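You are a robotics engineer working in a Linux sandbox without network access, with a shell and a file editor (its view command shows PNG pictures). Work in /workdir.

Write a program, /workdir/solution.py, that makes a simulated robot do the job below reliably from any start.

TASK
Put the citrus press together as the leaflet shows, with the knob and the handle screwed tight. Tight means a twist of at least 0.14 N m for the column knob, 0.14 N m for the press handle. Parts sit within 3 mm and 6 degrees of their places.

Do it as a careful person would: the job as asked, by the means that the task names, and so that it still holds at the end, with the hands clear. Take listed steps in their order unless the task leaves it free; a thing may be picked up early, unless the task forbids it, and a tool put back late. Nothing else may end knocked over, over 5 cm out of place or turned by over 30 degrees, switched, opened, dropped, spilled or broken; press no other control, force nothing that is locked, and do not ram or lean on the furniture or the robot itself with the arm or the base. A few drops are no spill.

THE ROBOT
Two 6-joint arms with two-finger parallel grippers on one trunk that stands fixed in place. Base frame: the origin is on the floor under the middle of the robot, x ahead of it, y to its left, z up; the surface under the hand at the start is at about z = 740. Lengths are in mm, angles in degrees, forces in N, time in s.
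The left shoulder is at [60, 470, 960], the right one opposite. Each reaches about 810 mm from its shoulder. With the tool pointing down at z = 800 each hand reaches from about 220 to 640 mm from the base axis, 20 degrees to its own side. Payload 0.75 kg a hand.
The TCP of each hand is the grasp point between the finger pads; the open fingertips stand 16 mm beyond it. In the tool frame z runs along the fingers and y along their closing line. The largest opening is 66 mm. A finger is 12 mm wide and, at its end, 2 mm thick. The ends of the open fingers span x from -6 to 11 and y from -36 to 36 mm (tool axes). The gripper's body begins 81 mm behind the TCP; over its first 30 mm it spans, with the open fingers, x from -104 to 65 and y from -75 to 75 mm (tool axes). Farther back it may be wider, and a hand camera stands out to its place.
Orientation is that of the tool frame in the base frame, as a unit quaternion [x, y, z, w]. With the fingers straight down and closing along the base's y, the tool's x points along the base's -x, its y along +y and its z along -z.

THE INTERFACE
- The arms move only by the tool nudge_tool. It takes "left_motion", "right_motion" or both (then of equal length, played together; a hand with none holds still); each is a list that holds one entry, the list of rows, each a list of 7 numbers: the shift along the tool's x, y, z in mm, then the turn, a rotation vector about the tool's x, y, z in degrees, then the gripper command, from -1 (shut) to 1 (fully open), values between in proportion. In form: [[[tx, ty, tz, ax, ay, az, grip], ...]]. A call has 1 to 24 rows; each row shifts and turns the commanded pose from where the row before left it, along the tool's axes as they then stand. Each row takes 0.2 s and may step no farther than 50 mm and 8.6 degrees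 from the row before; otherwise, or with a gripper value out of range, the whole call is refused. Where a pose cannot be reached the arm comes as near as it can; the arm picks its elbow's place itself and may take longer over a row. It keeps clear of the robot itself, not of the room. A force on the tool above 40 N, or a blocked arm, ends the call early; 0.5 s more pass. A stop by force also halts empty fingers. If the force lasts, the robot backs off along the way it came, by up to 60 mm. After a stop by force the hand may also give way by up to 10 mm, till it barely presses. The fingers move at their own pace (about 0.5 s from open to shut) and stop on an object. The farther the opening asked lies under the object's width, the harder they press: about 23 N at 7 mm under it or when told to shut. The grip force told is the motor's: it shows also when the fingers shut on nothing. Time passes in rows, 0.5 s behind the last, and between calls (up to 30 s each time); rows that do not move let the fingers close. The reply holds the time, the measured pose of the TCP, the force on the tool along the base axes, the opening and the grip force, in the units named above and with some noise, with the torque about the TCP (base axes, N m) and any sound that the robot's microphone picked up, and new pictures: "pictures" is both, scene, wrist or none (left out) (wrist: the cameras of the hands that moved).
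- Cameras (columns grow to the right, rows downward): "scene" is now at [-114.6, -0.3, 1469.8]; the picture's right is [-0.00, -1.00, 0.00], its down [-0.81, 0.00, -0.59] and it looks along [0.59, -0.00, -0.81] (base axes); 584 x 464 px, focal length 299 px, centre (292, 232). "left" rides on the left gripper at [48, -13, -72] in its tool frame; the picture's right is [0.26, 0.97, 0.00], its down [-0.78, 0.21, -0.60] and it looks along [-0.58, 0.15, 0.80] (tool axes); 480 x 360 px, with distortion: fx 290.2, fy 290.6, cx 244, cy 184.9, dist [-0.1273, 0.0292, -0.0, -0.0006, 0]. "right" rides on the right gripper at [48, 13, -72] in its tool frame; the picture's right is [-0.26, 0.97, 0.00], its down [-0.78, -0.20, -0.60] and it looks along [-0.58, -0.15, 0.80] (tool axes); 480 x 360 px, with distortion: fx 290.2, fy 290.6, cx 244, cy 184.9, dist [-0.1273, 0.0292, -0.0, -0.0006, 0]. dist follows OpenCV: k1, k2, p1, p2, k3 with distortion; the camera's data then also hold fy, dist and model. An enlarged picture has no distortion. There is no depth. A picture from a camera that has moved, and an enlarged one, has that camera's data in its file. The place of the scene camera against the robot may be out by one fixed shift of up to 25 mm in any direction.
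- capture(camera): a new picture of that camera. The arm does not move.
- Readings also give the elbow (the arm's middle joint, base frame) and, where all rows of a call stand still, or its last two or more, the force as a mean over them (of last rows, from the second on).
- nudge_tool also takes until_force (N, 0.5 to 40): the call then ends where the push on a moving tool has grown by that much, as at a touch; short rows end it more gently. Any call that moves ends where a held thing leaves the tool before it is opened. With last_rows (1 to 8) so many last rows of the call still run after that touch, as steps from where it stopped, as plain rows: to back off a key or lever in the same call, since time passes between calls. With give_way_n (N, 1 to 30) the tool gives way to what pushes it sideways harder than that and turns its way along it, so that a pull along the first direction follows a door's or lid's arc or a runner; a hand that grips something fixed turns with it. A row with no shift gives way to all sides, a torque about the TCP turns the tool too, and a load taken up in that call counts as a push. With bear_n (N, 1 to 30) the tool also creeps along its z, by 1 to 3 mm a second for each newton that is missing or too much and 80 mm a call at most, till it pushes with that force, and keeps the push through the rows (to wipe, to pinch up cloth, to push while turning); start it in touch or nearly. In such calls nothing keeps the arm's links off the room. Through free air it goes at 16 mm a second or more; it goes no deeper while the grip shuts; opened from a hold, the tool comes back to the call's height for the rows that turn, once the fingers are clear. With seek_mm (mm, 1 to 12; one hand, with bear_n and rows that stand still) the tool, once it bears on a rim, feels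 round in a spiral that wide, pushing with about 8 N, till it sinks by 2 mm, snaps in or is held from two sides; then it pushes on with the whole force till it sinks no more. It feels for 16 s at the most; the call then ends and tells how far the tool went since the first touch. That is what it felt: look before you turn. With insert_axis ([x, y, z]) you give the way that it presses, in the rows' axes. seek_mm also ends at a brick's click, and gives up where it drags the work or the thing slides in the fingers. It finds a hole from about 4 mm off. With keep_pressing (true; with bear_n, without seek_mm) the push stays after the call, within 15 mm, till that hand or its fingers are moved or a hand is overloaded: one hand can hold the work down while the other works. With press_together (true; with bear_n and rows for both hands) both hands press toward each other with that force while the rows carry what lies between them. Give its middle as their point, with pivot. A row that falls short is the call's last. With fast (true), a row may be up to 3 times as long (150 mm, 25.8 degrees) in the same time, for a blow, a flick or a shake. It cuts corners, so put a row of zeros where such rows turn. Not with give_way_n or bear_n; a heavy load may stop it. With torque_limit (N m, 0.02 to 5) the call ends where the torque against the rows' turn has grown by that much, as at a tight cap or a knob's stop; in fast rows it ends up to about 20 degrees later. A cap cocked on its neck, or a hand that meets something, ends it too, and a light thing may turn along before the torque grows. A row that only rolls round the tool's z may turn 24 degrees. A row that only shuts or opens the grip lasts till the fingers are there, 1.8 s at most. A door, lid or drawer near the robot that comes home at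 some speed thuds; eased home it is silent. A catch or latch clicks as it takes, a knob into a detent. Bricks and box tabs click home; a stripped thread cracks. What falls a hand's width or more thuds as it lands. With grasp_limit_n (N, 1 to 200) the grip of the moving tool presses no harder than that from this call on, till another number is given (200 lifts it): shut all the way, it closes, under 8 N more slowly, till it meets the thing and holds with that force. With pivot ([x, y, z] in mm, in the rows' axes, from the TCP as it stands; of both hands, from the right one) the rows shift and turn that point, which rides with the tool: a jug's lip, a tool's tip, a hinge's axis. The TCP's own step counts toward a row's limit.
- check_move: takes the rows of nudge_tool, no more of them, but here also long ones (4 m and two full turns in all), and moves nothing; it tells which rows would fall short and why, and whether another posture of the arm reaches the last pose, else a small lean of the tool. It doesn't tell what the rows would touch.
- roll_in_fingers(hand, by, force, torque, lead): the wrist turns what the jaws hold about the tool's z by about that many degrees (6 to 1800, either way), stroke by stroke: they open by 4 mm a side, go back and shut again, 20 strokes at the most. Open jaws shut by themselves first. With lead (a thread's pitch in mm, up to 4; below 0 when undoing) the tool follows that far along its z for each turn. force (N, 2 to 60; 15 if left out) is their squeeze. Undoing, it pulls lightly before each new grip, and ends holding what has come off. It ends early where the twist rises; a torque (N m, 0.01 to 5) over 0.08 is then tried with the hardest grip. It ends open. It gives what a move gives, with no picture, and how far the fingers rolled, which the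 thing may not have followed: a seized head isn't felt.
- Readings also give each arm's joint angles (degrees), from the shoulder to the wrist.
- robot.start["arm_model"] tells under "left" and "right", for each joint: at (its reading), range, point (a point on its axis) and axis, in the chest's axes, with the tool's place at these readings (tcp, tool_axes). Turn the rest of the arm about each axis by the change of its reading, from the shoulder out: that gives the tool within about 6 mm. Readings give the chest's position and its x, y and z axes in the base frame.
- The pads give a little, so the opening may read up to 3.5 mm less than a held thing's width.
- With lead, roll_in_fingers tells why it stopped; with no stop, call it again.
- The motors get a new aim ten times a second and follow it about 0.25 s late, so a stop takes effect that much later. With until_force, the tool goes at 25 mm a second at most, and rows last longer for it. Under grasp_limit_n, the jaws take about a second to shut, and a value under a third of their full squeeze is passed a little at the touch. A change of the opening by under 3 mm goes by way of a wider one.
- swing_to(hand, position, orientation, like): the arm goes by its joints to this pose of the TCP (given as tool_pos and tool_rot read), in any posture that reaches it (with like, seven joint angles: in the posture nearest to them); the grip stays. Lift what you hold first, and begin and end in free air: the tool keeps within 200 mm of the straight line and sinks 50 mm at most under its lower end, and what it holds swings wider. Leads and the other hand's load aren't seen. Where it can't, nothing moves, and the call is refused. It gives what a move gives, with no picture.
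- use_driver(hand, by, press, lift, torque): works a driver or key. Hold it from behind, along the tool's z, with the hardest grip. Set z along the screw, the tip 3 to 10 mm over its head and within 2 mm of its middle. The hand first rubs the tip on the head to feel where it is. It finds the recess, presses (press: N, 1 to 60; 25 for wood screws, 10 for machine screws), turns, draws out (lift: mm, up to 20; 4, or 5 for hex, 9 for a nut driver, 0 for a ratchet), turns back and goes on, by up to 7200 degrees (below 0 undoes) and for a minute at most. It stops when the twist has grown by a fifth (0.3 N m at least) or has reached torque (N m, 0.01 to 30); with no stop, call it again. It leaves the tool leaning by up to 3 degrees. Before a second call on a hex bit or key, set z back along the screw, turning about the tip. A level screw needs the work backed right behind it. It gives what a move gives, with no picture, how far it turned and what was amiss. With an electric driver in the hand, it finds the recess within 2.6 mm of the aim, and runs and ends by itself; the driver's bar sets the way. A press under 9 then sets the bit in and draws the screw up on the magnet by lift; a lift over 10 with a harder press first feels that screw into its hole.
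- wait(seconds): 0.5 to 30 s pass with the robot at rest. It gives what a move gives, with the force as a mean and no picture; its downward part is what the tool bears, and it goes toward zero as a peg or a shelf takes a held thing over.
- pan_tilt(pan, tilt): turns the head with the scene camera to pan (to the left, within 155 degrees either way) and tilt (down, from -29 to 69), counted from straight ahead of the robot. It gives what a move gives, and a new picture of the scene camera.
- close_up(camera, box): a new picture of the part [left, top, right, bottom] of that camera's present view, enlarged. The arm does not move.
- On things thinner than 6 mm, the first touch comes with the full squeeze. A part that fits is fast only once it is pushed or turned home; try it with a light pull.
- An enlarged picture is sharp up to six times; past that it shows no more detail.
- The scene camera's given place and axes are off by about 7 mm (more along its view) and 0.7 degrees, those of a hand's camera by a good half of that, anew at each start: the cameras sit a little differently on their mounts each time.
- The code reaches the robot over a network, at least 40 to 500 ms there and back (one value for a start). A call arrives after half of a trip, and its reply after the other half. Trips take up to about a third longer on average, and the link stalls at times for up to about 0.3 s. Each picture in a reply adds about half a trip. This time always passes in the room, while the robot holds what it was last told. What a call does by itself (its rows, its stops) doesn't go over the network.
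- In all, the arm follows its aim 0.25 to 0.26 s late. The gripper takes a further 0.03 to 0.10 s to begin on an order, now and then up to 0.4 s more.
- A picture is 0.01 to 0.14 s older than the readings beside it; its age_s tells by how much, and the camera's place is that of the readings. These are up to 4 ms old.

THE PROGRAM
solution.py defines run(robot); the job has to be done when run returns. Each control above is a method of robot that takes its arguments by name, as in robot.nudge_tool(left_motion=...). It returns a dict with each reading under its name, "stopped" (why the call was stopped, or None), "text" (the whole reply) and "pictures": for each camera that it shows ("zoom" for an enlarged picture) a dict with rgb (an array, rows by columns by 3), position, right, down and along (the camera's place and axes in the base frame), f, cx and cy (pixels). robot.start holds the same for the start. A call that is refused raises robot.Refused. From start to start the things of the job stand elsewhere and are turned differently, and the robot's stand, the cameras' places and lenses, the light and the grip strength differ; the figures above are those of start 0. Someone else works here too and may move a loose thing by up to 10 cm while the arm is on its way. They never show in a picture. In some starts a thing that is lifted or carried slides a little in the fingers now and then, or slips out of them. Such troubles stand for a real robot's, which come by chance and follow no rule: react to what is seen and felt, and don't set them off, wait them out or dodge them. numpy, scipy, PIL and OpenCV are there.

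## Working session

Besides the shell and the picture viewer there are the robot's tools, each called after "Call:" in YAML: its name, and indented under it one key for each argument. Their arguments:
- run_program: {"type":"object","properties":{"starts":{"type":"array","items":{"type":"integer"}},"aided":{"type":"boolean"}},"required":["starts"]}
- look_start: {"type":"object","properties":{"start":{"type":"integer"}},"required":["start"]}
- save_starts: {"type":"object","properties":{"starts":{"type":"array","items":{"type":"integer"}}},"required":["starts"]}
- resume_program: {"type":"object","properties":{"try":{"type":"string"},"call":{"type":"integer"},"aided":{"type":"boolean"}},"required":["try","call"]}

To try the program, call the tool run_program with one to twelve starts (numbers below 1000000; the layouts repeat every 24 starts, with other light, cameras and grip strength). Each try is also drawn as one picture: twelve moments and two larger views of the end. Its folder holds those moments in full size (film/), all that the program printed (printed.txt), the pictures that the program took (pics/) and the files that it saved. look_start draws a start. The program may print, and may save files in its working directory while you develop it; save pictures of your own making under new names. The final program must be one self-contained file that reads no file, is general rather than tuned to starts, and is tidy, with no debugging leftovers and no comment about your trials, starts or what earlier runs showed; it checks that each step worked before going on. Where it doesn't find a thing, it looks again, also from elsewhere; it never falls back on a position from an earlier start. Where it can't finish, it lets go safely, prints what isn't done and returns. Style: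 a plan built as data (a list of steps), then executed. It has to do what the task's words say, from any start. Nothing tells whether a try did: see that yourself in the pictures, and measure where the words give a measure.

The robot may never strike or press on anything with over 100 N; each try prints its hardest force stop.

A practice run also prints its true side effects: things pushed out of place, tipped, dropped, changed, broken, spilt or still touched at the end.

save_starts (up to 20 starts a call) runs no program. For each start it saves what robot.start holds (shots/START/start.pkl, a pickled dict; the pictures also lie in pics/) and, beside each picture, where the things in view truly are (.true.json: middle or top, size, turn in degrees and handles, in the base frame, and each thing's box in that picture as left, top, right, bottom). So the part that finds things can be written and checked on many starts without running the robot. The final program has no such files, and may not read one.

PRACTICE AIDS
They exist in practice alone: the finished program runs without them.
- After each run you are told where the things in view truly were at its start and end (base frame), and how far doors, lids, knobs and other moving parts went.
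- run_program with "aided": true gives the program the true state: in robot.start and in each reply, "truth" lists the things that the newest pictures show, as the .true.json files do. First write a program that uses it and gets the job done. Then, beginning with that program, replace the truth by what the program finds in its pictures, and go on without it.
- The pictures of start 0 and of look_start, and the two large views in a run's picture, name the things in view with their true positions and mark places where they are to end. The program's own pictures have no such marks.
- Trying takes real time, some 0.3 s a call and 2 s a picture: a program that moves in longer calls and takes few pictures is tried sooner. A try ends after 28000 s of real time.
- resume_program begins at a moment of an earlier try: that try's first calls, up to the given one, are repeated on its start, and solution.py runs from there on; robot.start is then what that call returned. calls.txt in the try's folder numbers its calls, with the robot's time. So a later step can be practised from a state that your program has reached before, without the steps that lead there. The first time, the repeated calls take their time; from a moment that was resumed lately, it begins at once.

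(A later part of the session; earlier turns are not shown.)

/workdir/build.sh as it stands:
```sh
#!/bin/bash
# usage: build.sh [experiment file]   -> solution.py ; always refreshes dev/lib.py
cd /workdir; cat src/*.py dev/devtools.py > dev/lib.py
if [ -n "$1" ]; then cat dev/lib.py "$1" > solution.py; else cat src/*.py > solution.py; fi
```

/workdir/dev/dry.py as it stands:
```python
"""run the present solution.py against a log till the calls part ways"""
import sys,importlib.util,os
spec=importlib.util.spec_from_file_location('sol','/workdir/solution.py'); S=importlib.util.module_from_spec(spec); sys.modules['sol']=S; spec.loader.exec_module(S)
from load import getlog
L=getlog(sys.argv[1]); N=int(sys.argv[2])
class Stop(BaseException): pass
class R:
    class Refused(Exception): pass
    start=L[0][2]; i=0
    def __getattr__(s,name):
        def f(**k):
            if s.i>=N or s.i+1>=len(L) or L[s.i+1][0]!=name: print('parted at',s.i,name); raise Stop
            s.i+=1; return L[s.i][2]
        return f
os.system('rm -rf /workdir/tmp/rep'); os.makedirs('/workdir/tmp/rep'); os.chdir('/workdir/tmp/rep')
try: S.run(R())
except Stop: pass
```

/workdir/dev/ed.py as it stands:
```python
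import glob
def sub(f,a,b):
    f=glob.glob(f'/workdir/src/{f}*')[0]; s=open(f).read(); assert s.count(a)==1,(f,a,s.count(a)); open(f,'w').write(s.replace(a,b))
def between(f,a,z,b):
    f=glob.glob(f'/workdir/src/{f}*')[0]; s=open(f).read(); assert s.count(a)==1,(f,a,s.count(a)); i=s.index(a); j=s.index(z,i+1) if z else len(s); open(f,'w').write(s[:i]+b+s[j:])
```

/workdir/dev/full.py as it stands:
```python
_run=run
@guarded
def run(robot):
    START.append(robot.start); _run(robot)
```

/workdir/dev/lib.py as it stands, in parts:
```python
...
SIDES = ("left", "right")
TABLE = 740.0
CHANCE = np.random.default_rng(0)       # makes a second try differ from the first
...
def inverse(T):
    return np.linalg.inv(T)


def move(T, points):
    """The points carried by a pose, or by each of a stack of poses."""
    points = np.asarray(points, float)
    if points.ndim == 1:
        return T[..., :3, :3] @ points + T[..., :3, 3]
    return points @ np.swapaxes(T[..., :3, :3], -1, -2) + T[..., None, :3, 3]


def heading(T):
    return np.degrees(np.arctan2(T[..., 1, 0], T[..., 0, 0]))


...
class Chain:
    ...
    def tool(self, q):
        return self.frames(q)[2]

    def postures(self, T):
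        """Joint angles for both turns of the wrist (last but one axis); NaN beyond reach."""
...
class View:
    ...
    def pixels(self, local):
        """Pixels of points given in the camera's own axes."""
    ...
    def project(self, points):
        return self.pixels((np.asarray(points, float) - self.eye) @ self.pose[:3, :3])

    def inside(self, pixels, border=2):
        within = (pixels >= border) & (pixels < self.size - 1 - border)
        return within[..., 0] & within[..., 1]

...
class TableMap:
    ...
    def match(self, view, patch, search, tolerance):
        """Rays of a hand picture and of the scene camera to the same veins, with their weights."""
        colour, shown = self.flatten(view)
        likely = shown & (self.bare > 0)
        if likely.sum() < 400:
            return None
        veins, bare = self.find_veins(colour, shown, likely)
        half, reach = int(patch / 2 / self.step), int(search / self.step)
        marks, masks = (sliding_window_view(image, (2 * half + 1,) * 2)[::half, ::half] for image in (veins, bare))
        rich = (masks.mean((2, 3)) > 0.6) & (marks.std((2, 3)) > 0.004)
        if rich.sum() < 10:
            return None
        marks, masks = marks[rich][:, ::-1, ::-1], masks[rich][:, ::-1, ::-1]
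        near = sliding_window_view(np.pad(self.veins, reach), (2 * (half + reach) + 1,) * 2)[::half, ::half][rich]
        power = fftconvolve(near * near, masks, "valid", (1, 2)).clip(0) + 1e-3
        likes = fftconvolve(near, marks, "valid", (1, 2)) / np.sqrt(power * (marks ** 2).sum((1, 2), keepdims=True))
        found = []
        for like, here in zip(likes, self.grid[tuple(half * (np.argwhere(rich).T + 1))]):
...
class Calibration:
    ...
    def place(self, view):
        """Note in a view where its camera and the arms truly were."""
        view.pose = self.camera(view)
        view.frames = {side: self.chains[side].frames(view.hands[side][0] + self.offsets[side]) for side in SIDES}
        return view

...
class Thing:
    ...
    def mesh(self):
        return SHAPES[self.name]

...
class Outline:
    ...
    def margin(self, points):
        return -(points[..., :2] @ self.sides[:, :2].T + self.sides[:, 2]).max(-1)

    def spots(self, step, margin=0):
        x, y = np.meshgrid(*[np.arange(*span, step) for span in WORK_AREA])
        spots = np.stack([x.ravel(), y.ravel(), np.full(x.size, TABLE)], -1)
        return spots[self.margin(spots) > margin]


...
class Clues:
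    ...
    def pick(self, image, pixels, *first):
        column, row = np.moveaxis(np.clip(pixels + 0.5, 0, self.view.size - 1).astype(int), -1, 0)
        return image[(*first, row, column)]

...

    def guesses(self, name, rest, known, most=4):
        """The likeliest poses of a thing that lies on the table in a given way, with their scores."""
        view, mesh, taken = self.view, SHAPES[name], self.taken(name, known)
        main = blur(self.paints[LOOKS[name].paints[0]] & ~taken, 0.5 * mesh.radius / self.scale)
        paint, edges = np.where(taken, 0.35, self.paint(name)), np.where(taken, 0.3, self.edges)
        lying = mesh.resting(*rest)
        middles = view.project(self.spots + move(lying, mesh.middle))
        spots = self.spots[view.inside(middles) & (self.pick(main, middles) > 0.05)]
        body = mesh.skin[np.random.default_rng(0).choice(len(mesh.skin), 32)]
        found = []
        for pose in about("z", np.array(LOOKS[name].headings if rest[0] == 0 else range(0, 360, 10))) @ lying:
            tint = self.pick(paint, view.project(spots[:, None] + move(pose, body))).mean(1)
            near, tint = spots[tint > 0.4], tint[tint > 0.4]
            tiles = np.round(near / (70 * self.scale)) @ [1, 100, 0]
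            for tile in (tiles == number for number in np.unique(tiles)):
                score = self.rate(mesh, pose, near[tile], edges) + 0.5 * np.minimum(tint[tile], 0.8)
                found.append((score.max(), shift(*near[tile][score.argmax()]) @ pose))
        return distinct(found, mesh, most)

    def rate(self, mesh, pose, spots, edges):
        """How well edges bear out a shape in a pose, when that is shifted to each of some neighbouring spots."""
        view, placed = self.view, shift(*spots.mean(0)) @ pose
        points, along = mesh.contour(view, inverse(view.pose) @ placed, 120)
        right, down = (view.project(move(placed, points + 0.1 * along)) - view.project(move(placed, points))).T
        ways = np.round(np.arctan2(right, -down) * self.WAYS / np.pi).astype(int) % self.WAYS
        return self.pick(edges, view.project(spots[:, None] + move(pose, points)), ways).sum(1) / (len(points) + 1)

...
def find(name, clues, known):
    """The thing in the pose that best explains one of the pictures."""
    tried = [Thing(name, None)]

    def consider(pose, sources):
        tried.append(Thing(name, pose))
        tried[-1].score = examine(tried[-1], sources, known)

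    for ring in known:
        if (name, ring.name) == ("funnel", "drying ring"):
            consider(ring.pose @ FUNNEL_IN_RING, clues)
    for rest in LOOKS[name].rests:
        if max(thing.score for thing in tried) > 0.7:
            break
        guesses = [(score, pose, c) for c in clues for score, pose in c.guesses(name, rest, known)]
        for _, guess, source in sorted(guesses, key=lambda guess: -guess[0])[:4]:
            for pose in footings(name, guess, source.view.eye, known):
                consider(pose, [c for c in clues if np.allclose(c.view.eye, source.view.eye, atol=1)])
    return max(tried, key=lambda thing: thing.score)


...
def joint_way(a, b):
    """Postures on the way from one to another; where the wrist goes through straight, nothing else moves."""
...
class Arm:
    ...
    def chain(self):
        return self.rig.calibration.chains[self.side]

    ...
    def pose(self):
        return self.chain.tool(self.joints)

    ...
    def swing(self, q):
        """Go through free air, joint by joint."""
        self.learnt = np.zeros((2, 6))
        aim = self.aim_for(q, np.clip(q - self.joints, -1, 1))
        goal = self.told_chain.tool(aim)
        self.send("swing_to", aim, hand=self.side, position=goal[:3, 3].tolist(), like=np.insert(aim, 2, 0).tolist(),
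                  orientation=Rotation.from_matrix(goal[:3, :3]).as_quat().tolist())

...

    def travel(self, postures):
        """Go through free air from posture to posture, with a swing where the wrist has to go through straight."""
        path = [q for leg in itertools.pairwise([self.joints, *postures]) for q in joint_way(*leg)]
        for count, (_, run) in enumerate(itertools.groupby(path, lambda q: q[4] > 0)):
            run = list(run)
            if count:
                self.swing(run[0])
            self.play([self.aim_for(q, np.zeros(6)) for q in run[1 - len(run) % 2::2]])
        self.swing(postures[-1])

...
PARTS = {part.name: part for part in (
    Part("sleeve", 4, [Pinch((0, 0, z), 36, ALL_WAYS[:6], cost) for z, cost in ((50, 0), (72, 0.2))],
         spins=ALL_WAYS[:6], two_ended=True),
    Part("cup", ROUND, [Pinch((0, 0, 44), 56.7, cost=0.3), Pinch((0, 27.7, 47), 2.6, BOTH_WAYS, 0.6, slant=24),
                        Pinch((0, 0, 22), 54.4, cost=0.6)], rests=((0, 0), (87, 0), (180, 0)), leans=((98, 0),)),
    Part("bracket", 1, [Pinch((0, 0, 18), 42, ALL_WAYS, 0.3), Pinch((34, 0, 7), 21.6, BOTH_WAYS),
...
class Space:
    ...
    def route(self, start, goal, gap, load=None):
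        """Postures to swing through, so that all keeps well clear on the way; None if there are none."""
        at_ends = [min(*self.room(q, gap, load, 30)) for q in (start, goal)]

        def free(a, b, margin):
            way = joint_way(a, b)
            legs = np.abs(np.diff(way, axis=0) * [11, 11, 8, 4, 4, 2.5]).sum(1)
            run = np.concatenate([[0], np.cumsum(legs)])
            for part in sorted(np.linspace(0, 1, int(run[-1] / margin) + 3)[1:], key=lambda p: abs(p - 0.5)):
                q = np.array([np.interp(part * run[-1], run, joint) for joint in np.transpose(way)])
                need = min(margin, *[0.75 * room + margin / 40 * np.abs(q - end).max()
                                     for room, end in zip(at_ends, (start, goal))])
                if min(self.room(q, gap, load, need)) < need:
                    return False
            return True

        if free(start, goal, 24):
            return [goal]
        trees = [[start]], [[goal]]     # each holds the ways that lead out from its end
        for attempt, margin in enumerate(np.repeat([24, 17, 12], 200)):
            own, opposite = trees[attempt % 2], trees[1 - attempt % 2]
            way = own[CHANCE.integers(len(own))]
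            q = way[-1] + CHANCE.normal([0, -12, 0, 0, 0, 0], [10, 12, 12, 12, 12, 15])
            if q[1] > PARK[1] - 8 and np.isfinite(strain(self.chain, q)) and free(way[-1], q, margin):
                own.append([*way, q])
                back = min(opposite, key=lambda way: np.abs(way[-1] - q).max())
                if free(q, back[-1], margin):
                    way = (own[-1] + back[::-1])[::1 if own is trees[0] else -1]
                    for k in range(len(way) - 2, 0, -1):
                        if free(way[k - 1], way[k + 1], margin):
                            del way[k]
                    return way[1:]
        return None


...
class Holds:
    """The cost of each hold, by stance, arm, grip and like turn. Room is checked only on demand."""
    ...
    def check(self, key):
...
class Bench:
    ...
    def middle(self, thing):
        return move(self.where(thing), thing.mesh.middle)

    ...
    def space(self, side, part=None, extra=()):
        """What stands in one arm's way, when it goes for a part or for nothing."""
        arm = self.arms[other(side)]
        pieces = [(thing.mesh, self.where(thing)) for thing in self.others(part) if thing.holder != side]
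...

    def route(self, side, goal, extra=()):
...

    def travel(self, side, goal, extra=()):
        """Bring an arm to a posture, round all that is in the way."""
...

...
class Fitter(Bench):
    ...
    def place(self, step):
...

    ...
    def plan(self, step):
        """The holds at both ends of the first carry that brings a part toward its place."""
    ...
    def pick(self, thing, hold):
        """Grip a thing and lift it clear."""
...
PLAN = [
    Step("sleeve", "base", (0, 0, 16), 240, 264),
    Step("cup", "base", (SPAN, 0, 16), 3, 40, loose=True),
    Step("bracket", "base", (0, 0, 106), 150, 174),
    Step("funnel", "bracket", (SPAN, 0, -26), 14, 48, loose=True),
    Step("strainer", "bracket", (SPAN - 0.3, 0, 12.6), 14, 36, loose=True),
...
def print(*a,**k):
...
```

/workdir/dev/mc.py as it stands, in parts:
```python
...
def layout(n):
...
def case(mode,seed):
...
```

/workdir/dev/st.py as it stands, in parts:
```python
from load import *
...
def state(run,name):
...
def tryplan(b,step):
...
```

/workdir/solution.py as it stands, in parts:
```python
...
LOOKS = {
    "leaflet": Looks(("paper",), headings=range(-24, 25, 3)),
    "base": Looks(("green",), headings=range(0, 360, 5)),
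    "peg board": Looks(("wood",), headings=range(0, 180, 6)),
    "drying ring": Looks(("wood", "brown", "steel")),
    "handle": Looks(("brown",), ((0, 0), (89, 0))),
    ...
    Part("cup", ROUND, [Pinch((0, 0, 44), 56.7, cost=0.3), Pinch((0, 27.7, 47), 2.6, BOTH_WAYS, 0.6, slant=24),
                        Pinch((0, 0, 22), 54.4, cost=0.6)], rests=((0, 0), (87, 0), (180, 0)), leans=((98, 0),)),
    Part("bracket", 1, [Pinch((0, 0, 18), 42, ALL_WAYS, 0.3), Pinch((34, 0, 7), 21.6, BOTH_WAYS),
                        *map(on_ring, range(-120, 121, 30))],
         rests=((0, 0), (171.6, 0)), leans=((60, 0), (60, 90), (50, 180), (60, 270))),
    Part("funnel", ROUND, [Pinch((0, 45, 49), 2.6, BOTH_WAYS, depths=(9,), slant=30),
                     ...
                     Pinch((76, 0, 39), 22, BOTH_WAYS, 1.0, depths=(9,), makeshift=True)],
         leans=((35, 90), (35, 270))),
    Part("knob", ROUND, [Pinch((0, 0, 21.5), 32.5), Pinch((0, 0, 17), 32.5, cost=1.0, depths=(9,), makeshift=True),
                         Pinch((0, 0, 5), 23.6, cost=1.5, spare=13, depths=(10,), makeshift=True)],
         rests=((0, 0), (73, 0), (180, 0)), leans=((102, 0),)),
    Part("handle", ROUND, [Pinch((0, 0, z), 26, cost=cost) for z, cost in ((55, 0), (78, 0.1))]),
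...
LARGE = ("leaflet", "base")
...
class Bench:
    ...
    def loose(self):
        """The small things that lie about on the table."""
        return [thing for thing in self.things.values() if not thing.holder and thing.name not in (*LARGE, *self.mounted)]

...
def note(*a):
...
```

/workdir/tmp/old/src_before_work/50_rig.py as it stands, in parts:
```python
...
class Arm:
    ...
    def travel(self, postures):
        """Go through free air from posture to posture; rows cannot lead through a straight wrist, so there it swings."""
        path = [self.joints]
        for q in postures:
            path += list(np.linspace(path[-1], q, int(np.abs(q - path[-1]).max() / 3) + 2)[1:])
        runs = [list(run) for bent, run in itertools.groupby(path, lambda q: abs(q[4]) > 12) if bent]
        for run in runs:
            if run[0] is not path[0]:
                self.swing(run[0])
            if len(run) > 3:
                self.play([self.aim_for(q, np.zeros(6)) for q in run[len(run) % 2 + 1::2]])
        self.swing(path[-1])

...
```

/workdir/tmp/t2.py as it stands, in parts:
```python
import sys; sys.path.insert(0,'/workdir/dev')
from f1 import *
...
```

View /workdir/tmp/a.png

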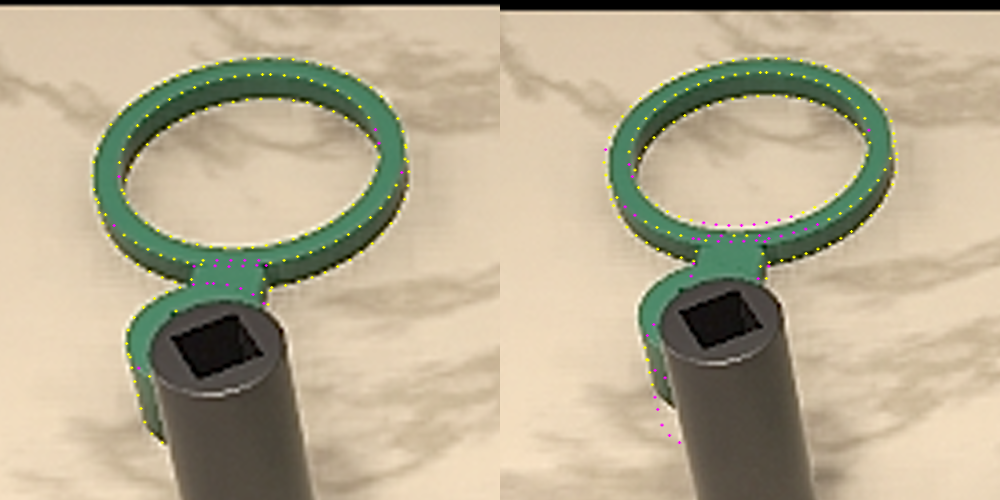

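```bash
cd /workdir/dev; cat > ../tmp/e.py <<'E'
import sys; sys.path.insert(0,'/workdir/dev')
from ed import *
sub('45','''            tint = self.pick(paint, view.project(spots[:, None] + move(pose, body))).mean(1)
            near, tint = spots[tint > 0.4], tint[tint > 0.4]
''','''            pixels = view.project(spots[:, None] + move(pose, body))
            tint = self.pick(paint, pixels).mean(1)
            near, tint, shown = spots[tint > 0.4], tint[tint > 0.4], view.inside(pixels[tint > 0.4]).mean(1)
''')
sub('45','''                score = self.rate(mesh, pose, near[tile], edges) + 0.5 * np.minimum(tint[tile], 0.8)
''','''                score = (self.rate(mesh, pose, near[tile], edges) - 0.3) * shown[tile] + np.minimum(tint[tile], 0.8) / 2
''')
sub('45','def guesses(self, name, rest, known, most=4):','def guesses(self, name, rest, known, most=8):')
sub('45','''    for ring in known:
        if (name''','''    def sure():
        return max(thing.score for thing in tried) > 0.7

    for ring in known:
        if (name''')
sub('45','''        if max(thing.score for thing in tried) > 0.7:
            break
        guesses = [(score, pose, c) for c in clues for score, pose in c.guesses(name, rest, known)]
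        for _, guess, source in sorted(guesses, key=lambda guess: -guess[0])[:4]:
''','''        guesses = [] if sure() else [(score, pose, c) for c in clues for score, pose in c.guesses(name, rest, known)]
        for rank, (_, guess, source) in enumerate(sorted(guesses, key=lambda guess: -guess[0])[:8]):
            if rank > 3 and sure():
                break
''')
E
python3 ../tmp/e.py; cd ..; ./build.sh dev/full.py; (OMP_NUM_THREADS=1 python3 tmp/t.py 0 > tmp/o1 2>&1 & OMP_NUM_THREADS=1 python3 tmp/t.py 1 > tmp/o2 2>&1; wait); cat tmp/o1 tmp/o2 | sed 's/np.float64(\([^)]*\))/\1/g; s/np.float32(\([^)]*\))/\1/g; s/array//g' | grep -v doubt; python3 tmp/t2.py | head -18; cat dev/all26.sh; cat dev/t26.py
```

```text
032_start50 2 16s base:5/72 cup:5/81 slee:5/84 brac:5/86 funn:7/82 stra:5/84 spri:5/62 head:5/76 knob:6/73 hand:7/89 dryi:5/92 peg :7/67
032_start54 6 19s base:4/71 cup:5/76 slee:5/77 brac:5/84 funn:6/76 stra:5/84 spri:4/58 head:5/75 knob:6/67 hand:5/85 dryi:6/59
032_start60 12 16s base:1/71 cup:1/78 slee:2/80 brac:3/86 funn:1/84 stra:2/76 spri:2/60 head:4/77 knob:2/75 hand:1/89 dryi:1/91 peg :2/82
032_start63 15 6s base:3/69 cup:4/76 slee:4/78 brac:3/83 funn:5/76 stra:4/81 spri:3/71 head:3/81 knob:5/74 hand:5/89 dryi:5/59 peg :6/76
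     []
032_start67 19 11s base:4/76 cup:5/74 slee:4/81 brac:3/86 funn:6/79 stra:5/80 spri:3/68 head:3/75 knob:7/69 hand:6/90 dryi:6/58 peg :6/86
     []
032_start69 21 18s base:5/70 cup:3/78 slee:3/86 brac:5/84 funn:3/81 stra:4/75 spri:3/67 head:6/77 knob:3/64 hand:3/87 dryi:3/91 peg :4/77
032_start52 4 15s base:6/75 cup:4/77 slee:5/78 brac:11/84 funn:4/77 stra:6/86 spri:8/63 head:10/76 knob:4/71 hand:6/83 dryi:4/61 peg :6/78
032_start58 10 20s base:5/65 cup:2/78 slee:4/83 brac:5/87 funn:3/78 stra:4/80 spri:6/60 head:7/76 knob:2/66 hand:2/76 dryi:3/59 peg :3/76
032_start61 13 23s base:4/75 cup:5/71 slee:5/82 brac:5/84 funn:6/81 stra:6/82 spri:8/64 head:4/75 knob:6/52 hand:7/90 dryi:5/90 peg :7/81
032_start64 16 8s base:6/64 cup:4/78 slee:4/84 brac:5/85 funn:5/78 stra:5/71 spri:4/70 head:4/72 knob:4/68 hand:6/91 dryi:5/91 peg :4/76
     []
032_start68 20 21s base:2/71 cup:4/80 slee:1/78 brac:3/85 funn:3/81 stra:3/86 spri:1/65 head:3/76 knob:4/65 hand:5/86 dryi:4/89 peg :4/78
032_start70 22 11s base:1/74 cup:1/71 slee:1/82 brac:1/80 funn:1/80 stra:1/84 spri:2/73 head:1/73 knob:1/67 hand:1/80 dryi:1/59 peg :1/75
(0, 0) 0 0.6 [694.62 192.11 754.02] 0.0 -> 0.8 [693.65 190.1  754.06] -0.0 0.0
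(0, 0) 0 0.52 [749.67 219.63 754.02] -126.0 -> 0.5 [747.9  217.45 754.03] -126.0 0.0
(0, 0) 0 0.5 [694.62 176.82 754.02] 18.0 -> 0.54 [695.07 178.43 754.04] 19.0 0.0
(0, 0) 0 0.44 [697.68 201.28 754.02] -18.0 -> 0.48 [695.47 200.64 754.05] -19.0 0.0
(0, 0) 0 0.44 [706.86 161.52 754.02] 54.0 -> 0.41 [706.72 162.7  754.03] 52.0 0.0
(0, 0) 0 0.43 [737.44 225.75 754.02] -108.0 -> 0.4 [737.74 222.5  754.03] -107.0 0.0
(0, 0) 0 0.43 [700.74 167.64 754.02] 36.0 -> 0.41 [700.23 169.18 754.07] 37.0 0.0
(0, 0) 0 0.42 [749.67 204.34 754.02] -144.0 -> 0.57 [754.28 209.08 754.11] -145.0 0.0
(0, 0) 1 0.82 [692.37 190.4  754.02] 0.0 -> 0.8 [693.32 189.93 754.05] -0.0 0.0
(0, 0) 1 0.75 [756.   210.49 754.02] -144.0 -> 0.57 [755.05 210.12 754.03] -143.0 0.0
(0, 0) 1 0.74 [762.7  190.4  754.02] 180.0 -> 0.62 [761.76 189.95 754.04] -180.0 0.0
(0, 0) 1 0.73 [735.91 156.9  754.02] 102.0 -> 0.4 [734.54 156.49 754.04] 101.0 0.0
(0, 0) 1 0.73 [695.72 177.   754.02] 24.0 -> 0.52 [695.53 177.69 754.03] 20.0 0.0
(0, 0) 1 0.73 [749.31 217.19 754.02] -126.0 -> 0.51 [747.93 217.15 754.03] -127.0 0.0
(0, 0) 1 0.72 [709.12 163.6  754.02] 54.0 -> 0.4 [708.21 161.84 754.09] 56.0 0.0
(0, 0) 1 0.71 [749.31 163.6  754.02] 132.0 -> 0.51 [750.26 164.53 754.04] 132.0 0.0
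(171.6, 0) 0 0.46 [682.39 185.99 748.02] -0.0 -> 0.44 [679.57 187.34 748.5 ] 1.0 172.0
(171.6, 0) 0 0.46 [682.39 173.76 748.02] 20.0 -> 0.24 [681.79 174.16 748.33] 20.0 172.0
export OMP_NUM_THREADS=1 OPENBLAS_NUM_THREADS=1; (python3 t26.py 0 1 2 3 4 5 6 7 8 9 10 11 > ../tmp/a.txt 2>&1 & python3 t26.py 12 13 14 15 16 17 18 19 20 21 23 > ../tmp/b.txt 2>&1; wait); cat ../tmp/a.txt ../tmp/b.txt
from t25 import *
def centre(t): return move(t.pose,t.mesh.middle)
INV={v:k for k,v in NAMES.items()}; INV['leaflet']='leaflet'
for n in map(int,sys.argv[1:]):
    cal,scene,looks,tr=data(n); full=full_view(n,cal,scene); t=time.time(); table=table_outline(scene); wide=[Clues(full,table)]; near=[Clues(v,table) for v in scene]; K={}; T=from_truth(tr)
    find_all(['leaflet','base'],wide,K); near[1].examine(K["base"],[K["leaflet"]]); find_all(LOOKS,near,K)
    off=np.median([centre(K[k])-centre(T[k]) for k in K if k in T],0); line=f'{n:2d} {time.time()-t:.0f}s off {off.round(0)}'
    for k in LOOKS:
        if k not in K: line+=f' {k} MISSING'; continue
        d=np.linalg.norm(centre(K[k])-centre(T[k])-off) if k in T else -1; tilt=angle_between(K[k].pose[:3,2],np.array([0,0,1.]))
        line+=f' {k[:3]} {K[k].score*100:.0f}'+(f' D{d:.0f}' if abs(d)>5 else '')+(f' T{tilt:.0f}/{tr[INV[k]]["tilt"] if k in T else None}' if tilt>4 or k in T and tr[INV[k]]['tilt']>4 else '')
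    print(line,flush=True); pickle.dump({k:t.pose for k,t in K.items()},open(f'../tmp/found{n}.pkl','wb'))
```

```bash
cd /workdir/dev; bash all26.sh | cut -c1-200
```

```text
 0 21s off [1. 1. 0.] lea 62 D6 bas 73 peg 82 dry 90 han 92 bra 88 hea 73 sle 86 fun 68 T37/37 str 80 cup 76 spr 60 kno 71
 1 9s off [-2. -4.  0.] lea 61 bas 73 peg 79 dry 57 han 88 bra 84 D6 hea 75 D7 sle 82 fun 81 str 81 cup 76 spr 70 kno 64
 2 13s off [3. 3. 0.] lea 64 D6 bas 66 peg 68 dry 89 han 90 bra 86 hea 71 sle 84 fun 79 str 83 cup 79 spr 59 kno 68
 3 18s off [-6.  0.  0.] lea 66 D5 bas 70 peg 80 dry 91 han 86 bra 86 hea 74 sle 82 fun 68 T37/37 str 84 cup 79 spr 63 kno 73
 4 12s off [ 2. -5.  0.] lea 60 D8 bas 69 peg 84 dry 58 han 84 bra 83 D6 hea 78 D7 sle 79 fun 78 str 82 cup 79 spr 63 kno 69
 5 10s off [ 3. -7.  0.] lea 65 bas 69 peg 77 dry 59 han 88 bra 85 hea 71 sle 82 fun 80 str 85 cup 76 spr 59 D6 kno 72
 6 12s off [ 5. -1.  0.] lea 60 D8 bas 63 peg 69 dry 59 han 85 bra 84 hea 75 sle 80 fun 78 str 86 cup 78 spr 65 kno 71
 7 11s off [0. 3. 0.] lea 64 bas 73 peg 77 dry 60 han 81 bra 86 hea 75 sle 77 fun 80 str 85 cup 77 spr 67 kno 69
 8 10s off [-5. -2.  0.] lea 61 bas 69 peg 72 dry 57 han 86 bra 86 hea 75 sle 74 fun 76 str 79 cup 73 spr 64 kno 76
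 9 25s off [-1.  4.  0.] lea 62 D5 bas 74 peg 72 dry 60 han 80 bra 82 hea 75 D7 sle 76 D5 fun 74 str 81 cup 67 spr 46 D8 kno 77
10 14s off [-3.  0.  0.] lea 65 bas 74 peg 77 dry 62 han 84 T95/96 bra 88 hea 78 sle 83 fun 81 str 80 cup 80 spr 62 kno 72
11 19s off [-6.  1.  0.] lea 63 D6 bas 68 peg 83 dry 92 han 91 bra 88 hea 73 sle 82 fun 81 str 82 cup 77 spr 62 kno 49 T72/70
12 13s off [-1.  1.  0.] lea 59 bas 69 peg 79 dry 91 han 89 bra 87 hea 76 sle 79 fun 80 str 72 cup 78 spr 62 kno 74
13 16s off [2. 5. 0.] lea 61 bas 74 peg 81 dry 90 han 89 bra 85 hea 74 sle 83 fun 81 str 81 cup 78 spr 60 kno 52 T71/70
14 18s off [1. 1. 0.] lea 66 bas 71 peg 81 dry 90 han 67 T90/89 bra 86 hea 70 sle 82 fun 80 str 82 cup 77 spr 62 kno 53
15 8s off [5. 1. 0.] lea 61 bas 71 peg 73 dry 56 han 89 bra 82 hea 75 sle 74 fun 75 str 81 cup 76 spr 70 kno 71
16 10s off [-6. -3.  0.] lea 63 bas 78 peg 77 dry 90 han 91 bra 86 hea 74 sle 84 fun 78 str 70 cup 74 spr 74 kno 69
17 14s off [ 2. -3.  0.] lea 62 bas 70 peg 79 dry 90 han 88 bra 85 hea 72 sle 82 fun 80 T37/37 str 83 cup 75 spr 69 kno 74
18 11s off [-7.  3.  0.] lea 67 D5 bas 73 peg 72 dry 60 han 87 bra 87 hea 76 sle 82 fun 79 str 84 cup 75 spr 60 kno 47 T75/180
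19 9s off [4. 0. 0.] lea 68 bas 76 peg 82 dry 56 han 90 bra 87 hea 75 sle 76 fun 76 str 81 cup 80 spr 67 kno 73
20 12s off [-3.  0.  0.] lea 65 bas 76 peg 74 dry 91 han 87 bra 85 hea 75 sle 79 fun 78 str 85 cup 79 spr 66 kno 56
21 9s off [-3. -0.  0.] lea 67 bas 74 peg 79 dry 90 han 83 bra 84 hea 78 sle 82 fun 84 str 77 cup 80 spr 70 kno 66
23 14s off [-3.  1.  0.] lea 65 D6 bas 75 peg 81 dry 91 han 82 bra 85 hea 79 sle 81 fun 81 str 83 cup 78 spr 71 kno 51 T73/73
```

```bash
cd /workdir/dev; cat > rt.py <<'E'
"""height of carry routes"""
from st import *
from mc import layout
def peak(b,side,way,th):
    a=b.arms[side]; P=np.array([move(a.chain.tool(q)@th.pose,th.mesh.middle) for leg in itertools.pairwise(way) for q in joint_way(*leg)])
    return P
for n in map(int,sys.argv[1:]):
    b=layout(n); out=[]
    for step in PLAN:
        th=b.things[step.part]; got=[]; lib.note_plan=lambda step,holds,cost: got.extend(holds)
        b.plan(step); h0,h1=got[-2:]; a=b.arms[h0.side]; th.pose=inverse(h0.turn@h0.grip.pose); th.holder=h0.side
        t=time.time(); r=b.space(h0.side).route(h0.postures[-1],h1.postures[-1],h0.grip.width,th)
        if r is None: out.append(step.part[:3]+':NONE')
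        else:
            P=peak(b,h0.side,[h0.postures[-1],*r],th); L=np.linalg.norm(np.diff(P,axis=0),axis=1).sum()
            flip=h0.postures[-1][4]*h1.postures[-1][4]<0
            out.append(f'{step.part[:3]}:{P[-1,2]-TABLE:.0f}+{P[:,2].max()-P[-1,2]:.0f}/{len(r)}/{L:.0f}{"F"*int(flip)}{"!"*int(b.table.margin(P).min()<20)}')
        th.holder=None; th.pose=b.place(step)
    print(n,*out,flush=True)
E
export OMP_NUM_THREADS=1 OPENBLAS_NUM_THREADS=1; (python3 rt.py 0 1 2 3 4 5 > ../tmp/o1 2>&1 & python3 rt.py 12 13 14 15 19 20 > ../tmp/o2 2>&1; wait); cat ../tmp/o1 ../tmp/o2
```

```text
0 sle:325+35/3/589 cup:84+0/1/145! bra:294+24/2/894F fun:154+216/2/786 str:176+115/2/443 spr:318+226/2/887F hea:308+387/2/1477F kno:300+158/3/672 han:332+77/2/858F
1 sle:325+103/2/762 cup:84+0/1/169 bra:294+368/2/1068 fun:154+214/2/671 str:176+450/2/1066 spr:317+375/3/1498F hea:308+156/2/860 kno:299+11/2/696F han:332+176/2/768
2 sle:325+179/3/774 cup:84+1/1/129 bra:294+87/2/712F fun:154+63/2/441 str:176+115/3/530 spr:317+306/2/1147F hea:307+213/2/1155F kno:299+52/3/890F han:332+105/2/619
3 sle:325+72/2/774F cup:84+0/1/154 bra:294+182/3/818F fun:154+345/3/1098 str:176+201/3/1099! spr:317+139/2/551 hea:307+262/2/1099F kno:299+227/3/1133F han:332+42/2/830F
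4 sle:325+283/2/1025F! cup:84+421/3/1247 bra:294+456/2/1435! fun:154+270/3/1025! str:176+559/3/1446 spr:317+226/2/760 hea:308+139/2/654 kno:299+267/2/898 han:332+166/3/971F
5 sle:325+319/2/1005 cup:84+364/3/1047 bra:294+221/2/909F fun:154+75/2/437 str:176+354/3/1024 spr:317+156/2/657 hea:307+138/2/874F kno:299+450/2/1343 han:332+78/2/453
12 sle:325+27/2/566 cup:84+0/1/160 bra:294+267/2/840 fun:154+190/3/925! str:176+362/2/928! spr:317+123/2/539 hea:307+194/2/809 kno:299+53/2/701 han:332+180/2/653
13 sle:325+44/2/504F cup:84+371/3/905 bra:294+213/3/909 fun:154+267/2/770 str:176+318/2/778 spr:317+205/2/783 hea:307+0/2/994! kno:299+89/2/553F han:332+90/2/612
14 sle:325+185/2/863F cup:84+1/1/143 bra:294+109/3/758F fun:154+259/3/1036! str:176+163/2/527 spr:317+259/2/927 hea:308+20/2/540 kno:299+86/2/932F han:332+126/2/729F
15 sle:325+249/3/1134F cup:84+0/1/176 bra:294+167/3/800 fun:154+87/2/382 str:176+196/2/595 spr:317+456/2/1450F! hea:307+279/2/952 kno:299+201/3/1079F han:332+166/2/813F
19 sle:325+169/3/652 cup:84+273/2/630 bra:294+1/2/448 fun:154+227/2/792! str:176+206/2/592 spr:317+274/2/890 hea:307+241/2/1007 kno:299+289/2/1016 han:332+327/2/1172!
20 sle:325+239/2/1015F cup:84+85/2/509 bra:294+82/3/708 fun:154+424/3/1032 str:176+519/2/1308 spr:317+342/2/980 hea:308+174/3/1167! kno:299+160/2/682 han:332+182/2/777
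```

```bash
cd /workdir/dev; cat > ../tmp/e.py <<'E'
import sys; sys.path.insert(0,'/workdir/dev')
from ed import *
sub('55','"""Postures to swing through, so that all keeps well clear on the way; None if there are none."""','"""Postures, close after each other, in which all keeps well clear on the way; None if there are none."""')
sub('55','''        if free(start, goal, 24):
            return [goal]
''','''        def taut(corners):
            """Cut corners where there is ample room, so that a load has not far to fall."""
            path = [q for leg in itertools.pairwise(corners) for q in joint_way(*leg)]
            for _ in range(150 if load else 30):
                i, j = sorted(CHANCE.choice(len(path), 2, replace=False))
                if j > i + 3 and free(path[i], path[j], 38):
                    path[i:j + 1] = joint_way(path[i], path[j])
            return path

        if free(start, goal, 24):
            return joint_way(start, goal)
''')
between('55','''                    way = (own[-1] + back[::-1])''','''        return None


@dataclass
class Stance''','''                    return taut((own[-1] + back[::-1])[::1 if own is trees[0] else -1])
''')
between('50','''    def travel(self, postures):''','''        for count''','''    def travel(self, path):
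        """Go through free air from posture to posture, with a swing where the wrist has to go through straight."""
''')
sub('50','self.swing(postures[-1])','self.swing(path[-1])')
E
python3 ../tmp/e.py; cd ..; ./build.sh dev/full.py; cd dev; sed -i 's/    a=b.arms\[side\]; P=np.array(\[move(a.chain.tool(q)@th.pose,th.mesh.middle) for leg in itertools.pairwise(way) for q in joint_way(\*leg)\])/    a=b.arms[side]; P=move(a.chain.tool(np.array(way))@th.pose,th.mesh.middle)/; s/{len(r)}\/{L:.0f}/{L:.0f}\/{time.time()-t:.0f}s/' rt.py
export OMP_NUM_THREADS=1 OPENBLAS_NUM_THREADS=1; (python3 rt.py 0 1 2 3 4 5 > ../tmp/o1 2>&1 & python3 rt.py 12 13 14 15 19 20 > ../tmp/o2 2>&1; wait); cat ../tmp/o1 ../tmp/o2
```

```text
0 sle:325+6/402/1s cup:84+0/145/0s! bra:294+18/560/2sF fun:154+23/382/4s str:176+42/291/3s spr:318+24/482/1sF hea:308+6/693/2sF kno:300+14/420/1s han:332+37/679/6sF
1 sle:325+60/406/5s cup:84+0/169/0s bra:294+17/378/1s fun:154+31/356/3s str:176+34/342/0s spr:317+49/695/2sF hea:308+15/484/2s kno:299+0/675/10sF han:332+0/523/7s
2 sle:325+40/394/9s cup:84+1/129/0s bra:294+6/505/2sF fun:154+33/427/8s str:176+105/441/2s spr:317+21/574/1sF hea:307+48/797/3sF kno:299+6/572/9sF han:332+25/516/13s
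3 sle:325+18/494/7sF cup:84+0/154/0s bra:294+65/568/1sF fun:154+28/396/4s str:176+79/334/2s spr:317+6/336/1s hea:307+36/652/2sF kno:299+0/781/9sF han:332+34/690/10sF
4 sle:325+77/469/1sF cup:84+178/491/2s bra:294+32/457/3s fun:154+119/512/2s str:176+168/575/1s spr:317+60/413/3s hea:308+30/463/1s kno:299+4/465/3s han:332+27/625/1sF
5 sle:325+27/391/12s cup:84+257/658/2s bra:294+18/530/3sF fun:154+35/360/4s str:176+96/371/0s spr:317+13/420/2s hea:307+17/679/2sF kno:299+0/367/1s han:332+21/339/1s
12 sle:325+3/375/2s cup:84+0/160/0s bra:294+13/367/1s fun:154+147/632/5s str:176+149/712/5s spr:317+27/342/1s hea:307+8/530/2s kno:299+37/573/4s han:332+31/341/2s
13 sle:325+18/467/1sF cup:84+68/251/0s bra:294+40/522/3s fun:154+42/447/5s str:176+133/464/1s spr:317+93/463/2s hea:307+15/444/1s kno:299+19/382/1sF han:332+12/510/6s
14 sle:325+60/597/2sF cup:84+1/143/0s bra:294+11/444/1sF fun:154+93/468/1s str:176+23/252/1s spr:317+23/363/1s hea:308+14/399/1s kno:299+0/685/7sF han:332+41/595/8sF
15 sle:325+44/638/7sF cup:84+0/176/0s bra:294+41/537/4s fun:154+30/322/1s str:176+16/225/1s spr:317+34/691/2sF hea:307+39/572/2s kno:299+7/735/9sF han:332+32/591/5sF
19 sle:325+57/429/1s cup:84+80/308/3s bra:294+13/362/2s fun:154+27/329/3s str:176+14/250/1s spr:317+62/420/2s hea:307+15/511/1s kno:299+29/658/5s han:332+11/524/11s
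20 sle:325+7/488/1sF cup:84+79/513/6s bra:294+21/490/2s fun:154+27/252/2s str:176+143/516/1s spr:317+44/383/2s hea:308+11/538/1s kno:299+8/401/2s han:332+91/684/6s
```

```bash
cd /workdir; sed -i 's/range(150 if load else 30)/range(90 if load else 20)/' src/55_plan.py; ./build.sh dev/full.py; cd dev; export OMP_NUM_THREADS=1 OPENBLAS_NUM_THREADS=1; (python3 mc.py fallen $(seq -s, 6 9 250) > ../tmp/o1 2>&1 & python3 mc.py fallen $(seq -s, 2 9 250) > ../tmp/o2 2>&1; wait); cat ../tmp/o1 ../tmp/o2 | grep -v " T0 "; grep -c " T0 " ../tmp/o1 ../tmp/o2; grep " T0 .*NONE" ../tmp/o1 ../tmp/o2; grep "PRINT\|PLAN\|askew\|refit head" ../runs/034_start41/notes.txt | tail -22 | cut -c1-150
```

```text
fallen 6 L 10 head [455. 560.] T128 L102w42 7.5 2s
fallen 15 L 21 head [482. 393.] T128 L90w42 2.8 1s
fallen 33 L 20 head [347. 441.] T128 NONE 2s
fallen 42 L 2 head [415. 457.] T128 L90w42 2.7 1s
fallen 51 L 8 head [458. 531.] T128 L84w42 3.5 2s
fallen 69 L 1 head [297. 340.] T128 L96w42 4.2 1s
fallen 78 L 16 head [535. 399.] T128 L96w42 8.0 0s
fallen 87 L 14 head [659. 228.] T128 L90w42 7.8 0s
fallen 96 L 19 head [421. 405.] T128 L78w42 2.8 2s
fallen 105 L 6 head [414. 231.] T128 L84w42 8.1 0s
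fallen 114 L 3 head [466. 466.] T128 L78w42 2.7 1s
fallen 123 L 0 head [522. 433.] T128 L90w42 2.7 1s
fallen 141 L 8 head [468. 505.] T128 L90w42 2.7 1s
fallen 159 L 20 head [345. 444.] T128 L78w42 2.8 1s
fallen 177 L 15 head [370. 560.] T128 L114w42 7.7 1s
fallen 186 L 0 head [435. 353.] T128 L102w42 7.5 0s
fallen 204 L 17 head [460. 359.] T128 L84w42 8.9 0s
fallen 213 L 4 head [435. 348.] T128 L72w42 2.7 1s
fallen 222 L 9 head [400. 405.] T128 L102w42 7.5 0s
fallen 231 L 4 head [458. 378.] T128 L72w42 2.7 1s
fallen 240 L 20 head [406. 465.] T128 L108w42 7.5 0s
fallen 249 L 16 head [589. 417.] T128 NONE 1s
fallen 2 L 19 bracket [358. 316.] T172 L144w42 3.1 6s
fallen 38 L 5 bracket [386. 351.] T172 L150w42 3.5 5s
fallen 47 L 2 bracket [465. 124.] T172 L180w22,L150w22 6.5 4s
fallen 56 L 8 bracket [510. 360.] T172 L150w22 2.1 3s
fallen 74 L 4 bracket [610. 260.] T172 L144w42 3.2 2s
fallen 92 L 10 bracket [397. 310.] T172 L156w22 2.4 3s
fallen 101 L 7 bracket [355. 340.] T172 L150w42 2.9 4s
fallen 110 L 13 bracket [600. 400.] T172 L150w22 2.2 2s
fallen 119 L 9 bracket [374. 297.] T172 L150w42 2.9 3s
fallen 128 L 16 bracket [469. 267.] T172 L126w42 2.8 4s
fallen 137 L 11 bracket [432. 344.] T172 L144w42 2.4 3s
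fallen 146 L 20 bracket [583. 398.] T172 L144w42 2.4 3s
fallen 173 L 19 bracket [410. 210.] T172 L162w42 2.7 4s
fallen 191 L 2 bracket [433. 121.] T172 L156w42 2.7 3s
fallen 200 L 0 bracket [439. 262.] T172 L150w22 2.0 2s
fallen 218 L 13 bracket [522. 252.] T172 L150w22 2.2 2s
fallen 236 L 12 bracket [372. 411.] T172 L150w22 2.1 2s
../tmp/o1:6
../tmp/o2:11
1015 2151s PLAN head L60w22 1.0 [ 23.3  37.1 121.8 -48.2 -44.9  17.6]
1023 2165s refit head [61] like 46/63
1035 2186s refit head [48] like 24/61
1035 2186s refit head [47, 13, 29, 20, 15, 42, 41, 39, 48] like 14/26
1040 2200s PRINT With the head: the left arm stopped: injected drop.
1047 2209s PRINT Also, the head is not in the hand.
1061 2233s refit head [23, 15, 18, 17, 15] like 25/14
1061 2233s PRINT With the head: the head is not at its place.
1076 2271s refit head [72] like 78/53
1099 2311s refit head [74] like 73/53
1101 2316s PRINT With the head: no hand has room to bring the head to its place.
1113 2335s refit head [71] like 76/56
1136 2376s refit head [72] like 81/54
1138 2382s PRINT With the head: no hand has room to bring the head to its place.
1150 2401s refit head [72] like 79/57
1173 2444s refit head [72] like 74/58
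1175 2452s PRINT With the head: no hand has room to bring the head to its place.
1187 2470s refit head [72] like 77/54
1210 2512s refit head [71] like 75/53
1212 2519s PRINT With the head: no hand has room to bring the head to its place.
1212 2519s PRINT Giving up: same trouble 4 times
1212 2519s PRINT Not done: ['head', 'knob', 'handle']
```

```bash
cd /workdir; cat > tmp/t.py <<'E'
import sys; sys.path.insert(0,'/workdir/dev')
from st import *
import mc
cases=[state('034_start41','failed')]+[mc.case('fallen',s)[1] for s in (33,249)]
for b in cases:
    th=b.things['head']; print(b.middle(th),-th.pose[2,:3],heading(th.pose))
    for rests in (((0,0),),((0,0),(128.4,85),(128.4,-85))):
        PARTS['head'].rests=rests; t=time.time(); print('  ',tryplan(b,PLAN[6]),round(time.time()-t))
    part=PARTS['head']; H=Holds(part,part.grips,[Stance(th.pose)],{s:b.space(s,'head') for s in SIDES}); n0=np.isfinite(H.cost).sum()
    for key in np.argwhere(np.isfinite(H.cost)): H.check(tuple(key))
    print('   holds',n0,np.isfinite(H.cost).sum(),len(part.grips))
E
python3 tmp/t.py
```

```text
Traceback (most recent call last):
  File "/workdir/tmp/t.py", line 4, in <module>
    cases=[state('034_start41','failed')]+[mc.case('fallen',s)[1] for s in (33,249)]
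                                           ~~~~~~~^^^^^^^^^^^^
  File "/workdir/dev/mc.py", line 19, in case
    rng=np.random.default_rng(seed); n=rng.choice([k for k in range(24) if k!=22]); b=layout(n); k=seed%9; step=PLAN[k]
                                                                                      ~~~~~~^^^
  File "/workdir/dev/mc.py", line 15, in layout
    b.things={k:Thing(k,p) for k,p in pickle.load(open(f'../tmp/found{n}.pkl','rb')).items()}
                                                  ~~~~^^^^^^^^^^^^^^^^^^^^^^^^^^^^^
FileNotFoundError: [Errno 2] No such file or directory: '../tmp/found20.pkl'
```

```bash
cd /workdir/dev; python3 ../tmp/t.py
```

```text
[618.68 273.73 762.38] [ 0.07 -0.79  0.61] 134.72533209500278
   NONE 2
   L162w42,L84w42 14.7 q=[  34.81   57.31   69.65  -77.42   44.15 -141.42] 1
   holds 280 145 2102
[346.5  441.22 762.59] [ 0.07 -0.78  0.62] -71.3882225157452
   NONE 2
   L168w42,L108w42 12.9 q=[ -6.78  37.07 104.38   1.65  79.09  25.89] 5
   holds 1111 447 2102
[588.82 416.74 762.59] [ 0.07 -0.78  0.62] 107.44421732943563
   NONE 1
   L156w42,L84w42 13.9 q=[ 14.66  44.41 114.67   9.87 -46.33 -47.63] 3
   holds 1033 571 2102
```

```bash
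cd /workdir/dev; cat > ../tmp/e.py <<'E'
import sys; sys.path.insert(0,'/workdir/dev')
from ed import *
sub('55','''         leans=((35, 90), (35, 270))),''','''         rests=LOOKS["head"].rests, leans=((35, 90), (35, 270))),''')
sub('55','rests=((0, 0), (171.6, 0)), leans','rests=LOOKS["bracket"].rests, leans')
sub('55','rests=((0, 0), (87, 0), (180, 0)), leans','rests=LOOKS["cup"].rests, leans')
sub('55','rests=((0, 0), (73, 0), (180, 0)), leans','rests=LOOKS["knob"].rests, leans')
sub('60','''        return [thing for thing in self.things.values() if not thing.holder and thing.name not in (*LARGE, *self.mounted)]''','''        return [thing for name, thing in self.things.items() if not (thing.holder or name in (*LARGE, *self.mounted))]''')
E
python3 ../tmp/e.py; cd ..; cat > final.sh <<'E'
#!/bin/bash
# the tidy program: the sources without their notes
cd /workdir; cat src/*.py | grep -Ev '^ *note(_[a-z]+)?\(' | sed -E 's/^( *)_ = self\.guide/\1self.guide/' > solution.py
grep -n "note" solution.py; awk 'length>120{print FILENAME": "FNR" long"}' solution.py; python3 -m py_compile solution.py; python3 dev/lint.py solution.py; wc solution.py
E
chmod +x final.sh; ./build.sh dev/full.py; ./final.sh; cd dev; python3 dry.py 032_start70 99; diff <(cat ../src/*.py) ../solution.py | grep '^[<>]' | cut -c1-110
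```

```text
1146:        """The view with the arms' state noted and its camera's true pose."""
unused local patch in adjust
unused local search in adjust
unused local tolerance in adjust
unused local table in adjust
unused local good in adjust
unused local x in lathe
unused local a in lathe
unused local outline in slab
unused local centre in slab
unused local height in slab
unused local sections in finger
unused local k in finger
unused local gap in arm_pieces
unused local reach in find_edges
unused local step in spots
unused local traits in __init__
unused local rest in find
unused local gap in finger_points
unused local part in free
unused local at in tools
unused local rests in free_stances
unused local cost in free_stances
unused local fitness in free_stances
unused local name in others
unused local point in sight
unused local span in sight
unused local arm in mount
unused local arm in screw
unused global finger
unused global run
  2204  12961 108644 solution.py
parted at 78 swing_to
<             note("calibration", good, len(looks))
<         note_before([base])
<         note("base", round(score, 2), to_twist(inverse(BEFORE["base"]) @ base.pose))
<             note("found base", round(found.score, 2), found.pose[:2, 3] - base.pose[:2, 3])
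<                 note("gone", thing.name, round(score, 2), round(thing.score, 2))
<                 note("doubt", thing.name, round(thing.score, 2), round(found.score, 2), self.middle(found) -
<         note_survey(self, clues)
<         note_fit(self, [thing], views, "refit", [round(100 * trial.score) for trial in trials])
<             note("again", thing.name, round(found.score, 2))
<         note_fit(self, [thing], views, "askew", f"{thing.score:.2f} {self.middle(thing)}")
<                 note("search", name, x, y, round(thing.score, 2))
<         note_plan(step, holds, cost)
<         note("approach moved", self.middle(thing) - before)
<         note("at grip", to_twist(inverse(tool) @ arm.pose))
<         note("gap", arm.gap, hold.grip.width)
<                 note("in hand", to_twist(thing.pose @ inverse(before)))
<             note("slide", off)
<                 note("eased", off)
<             note("centre", miss, (self.middle(thing) - move(seat, thing.mesh.middle))[2].round(1))
<             note("bring", hold.postures[4], hold.postures[-1])
<         note_before(doubts)
<         note_fit(self, list(doubts), views, "sight", self.misfit(step))
<             _ = self.guide(thing, over(step.mouth + 4, aside))
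<             note("aim", _)
<             _ = self.guide(thing, over(depth, aside), 4, learn=False)
<             note("entry", _)
>             self.guide(thing, over(step.mouth + 4, aside))
>             self.guide(thing, over(depth, aside), 4, learn=False)
<         note("stroke", force, arm.gap, (arm.pose - arm.chain.tool(path[-1]))[:3, 3], np.round(100 * np.array
<             note("twists", np.round(100 * twists))
<         note_plan(step, [hold], arc)
<                 note_state(self, step.part + "_down")
<                     note_state(self, step.part + "_on")
<                         note_state(self, step.part + "_tight")
<                 note_trouble(self, step, trouble)
<         note_state(fitter, "start")
```

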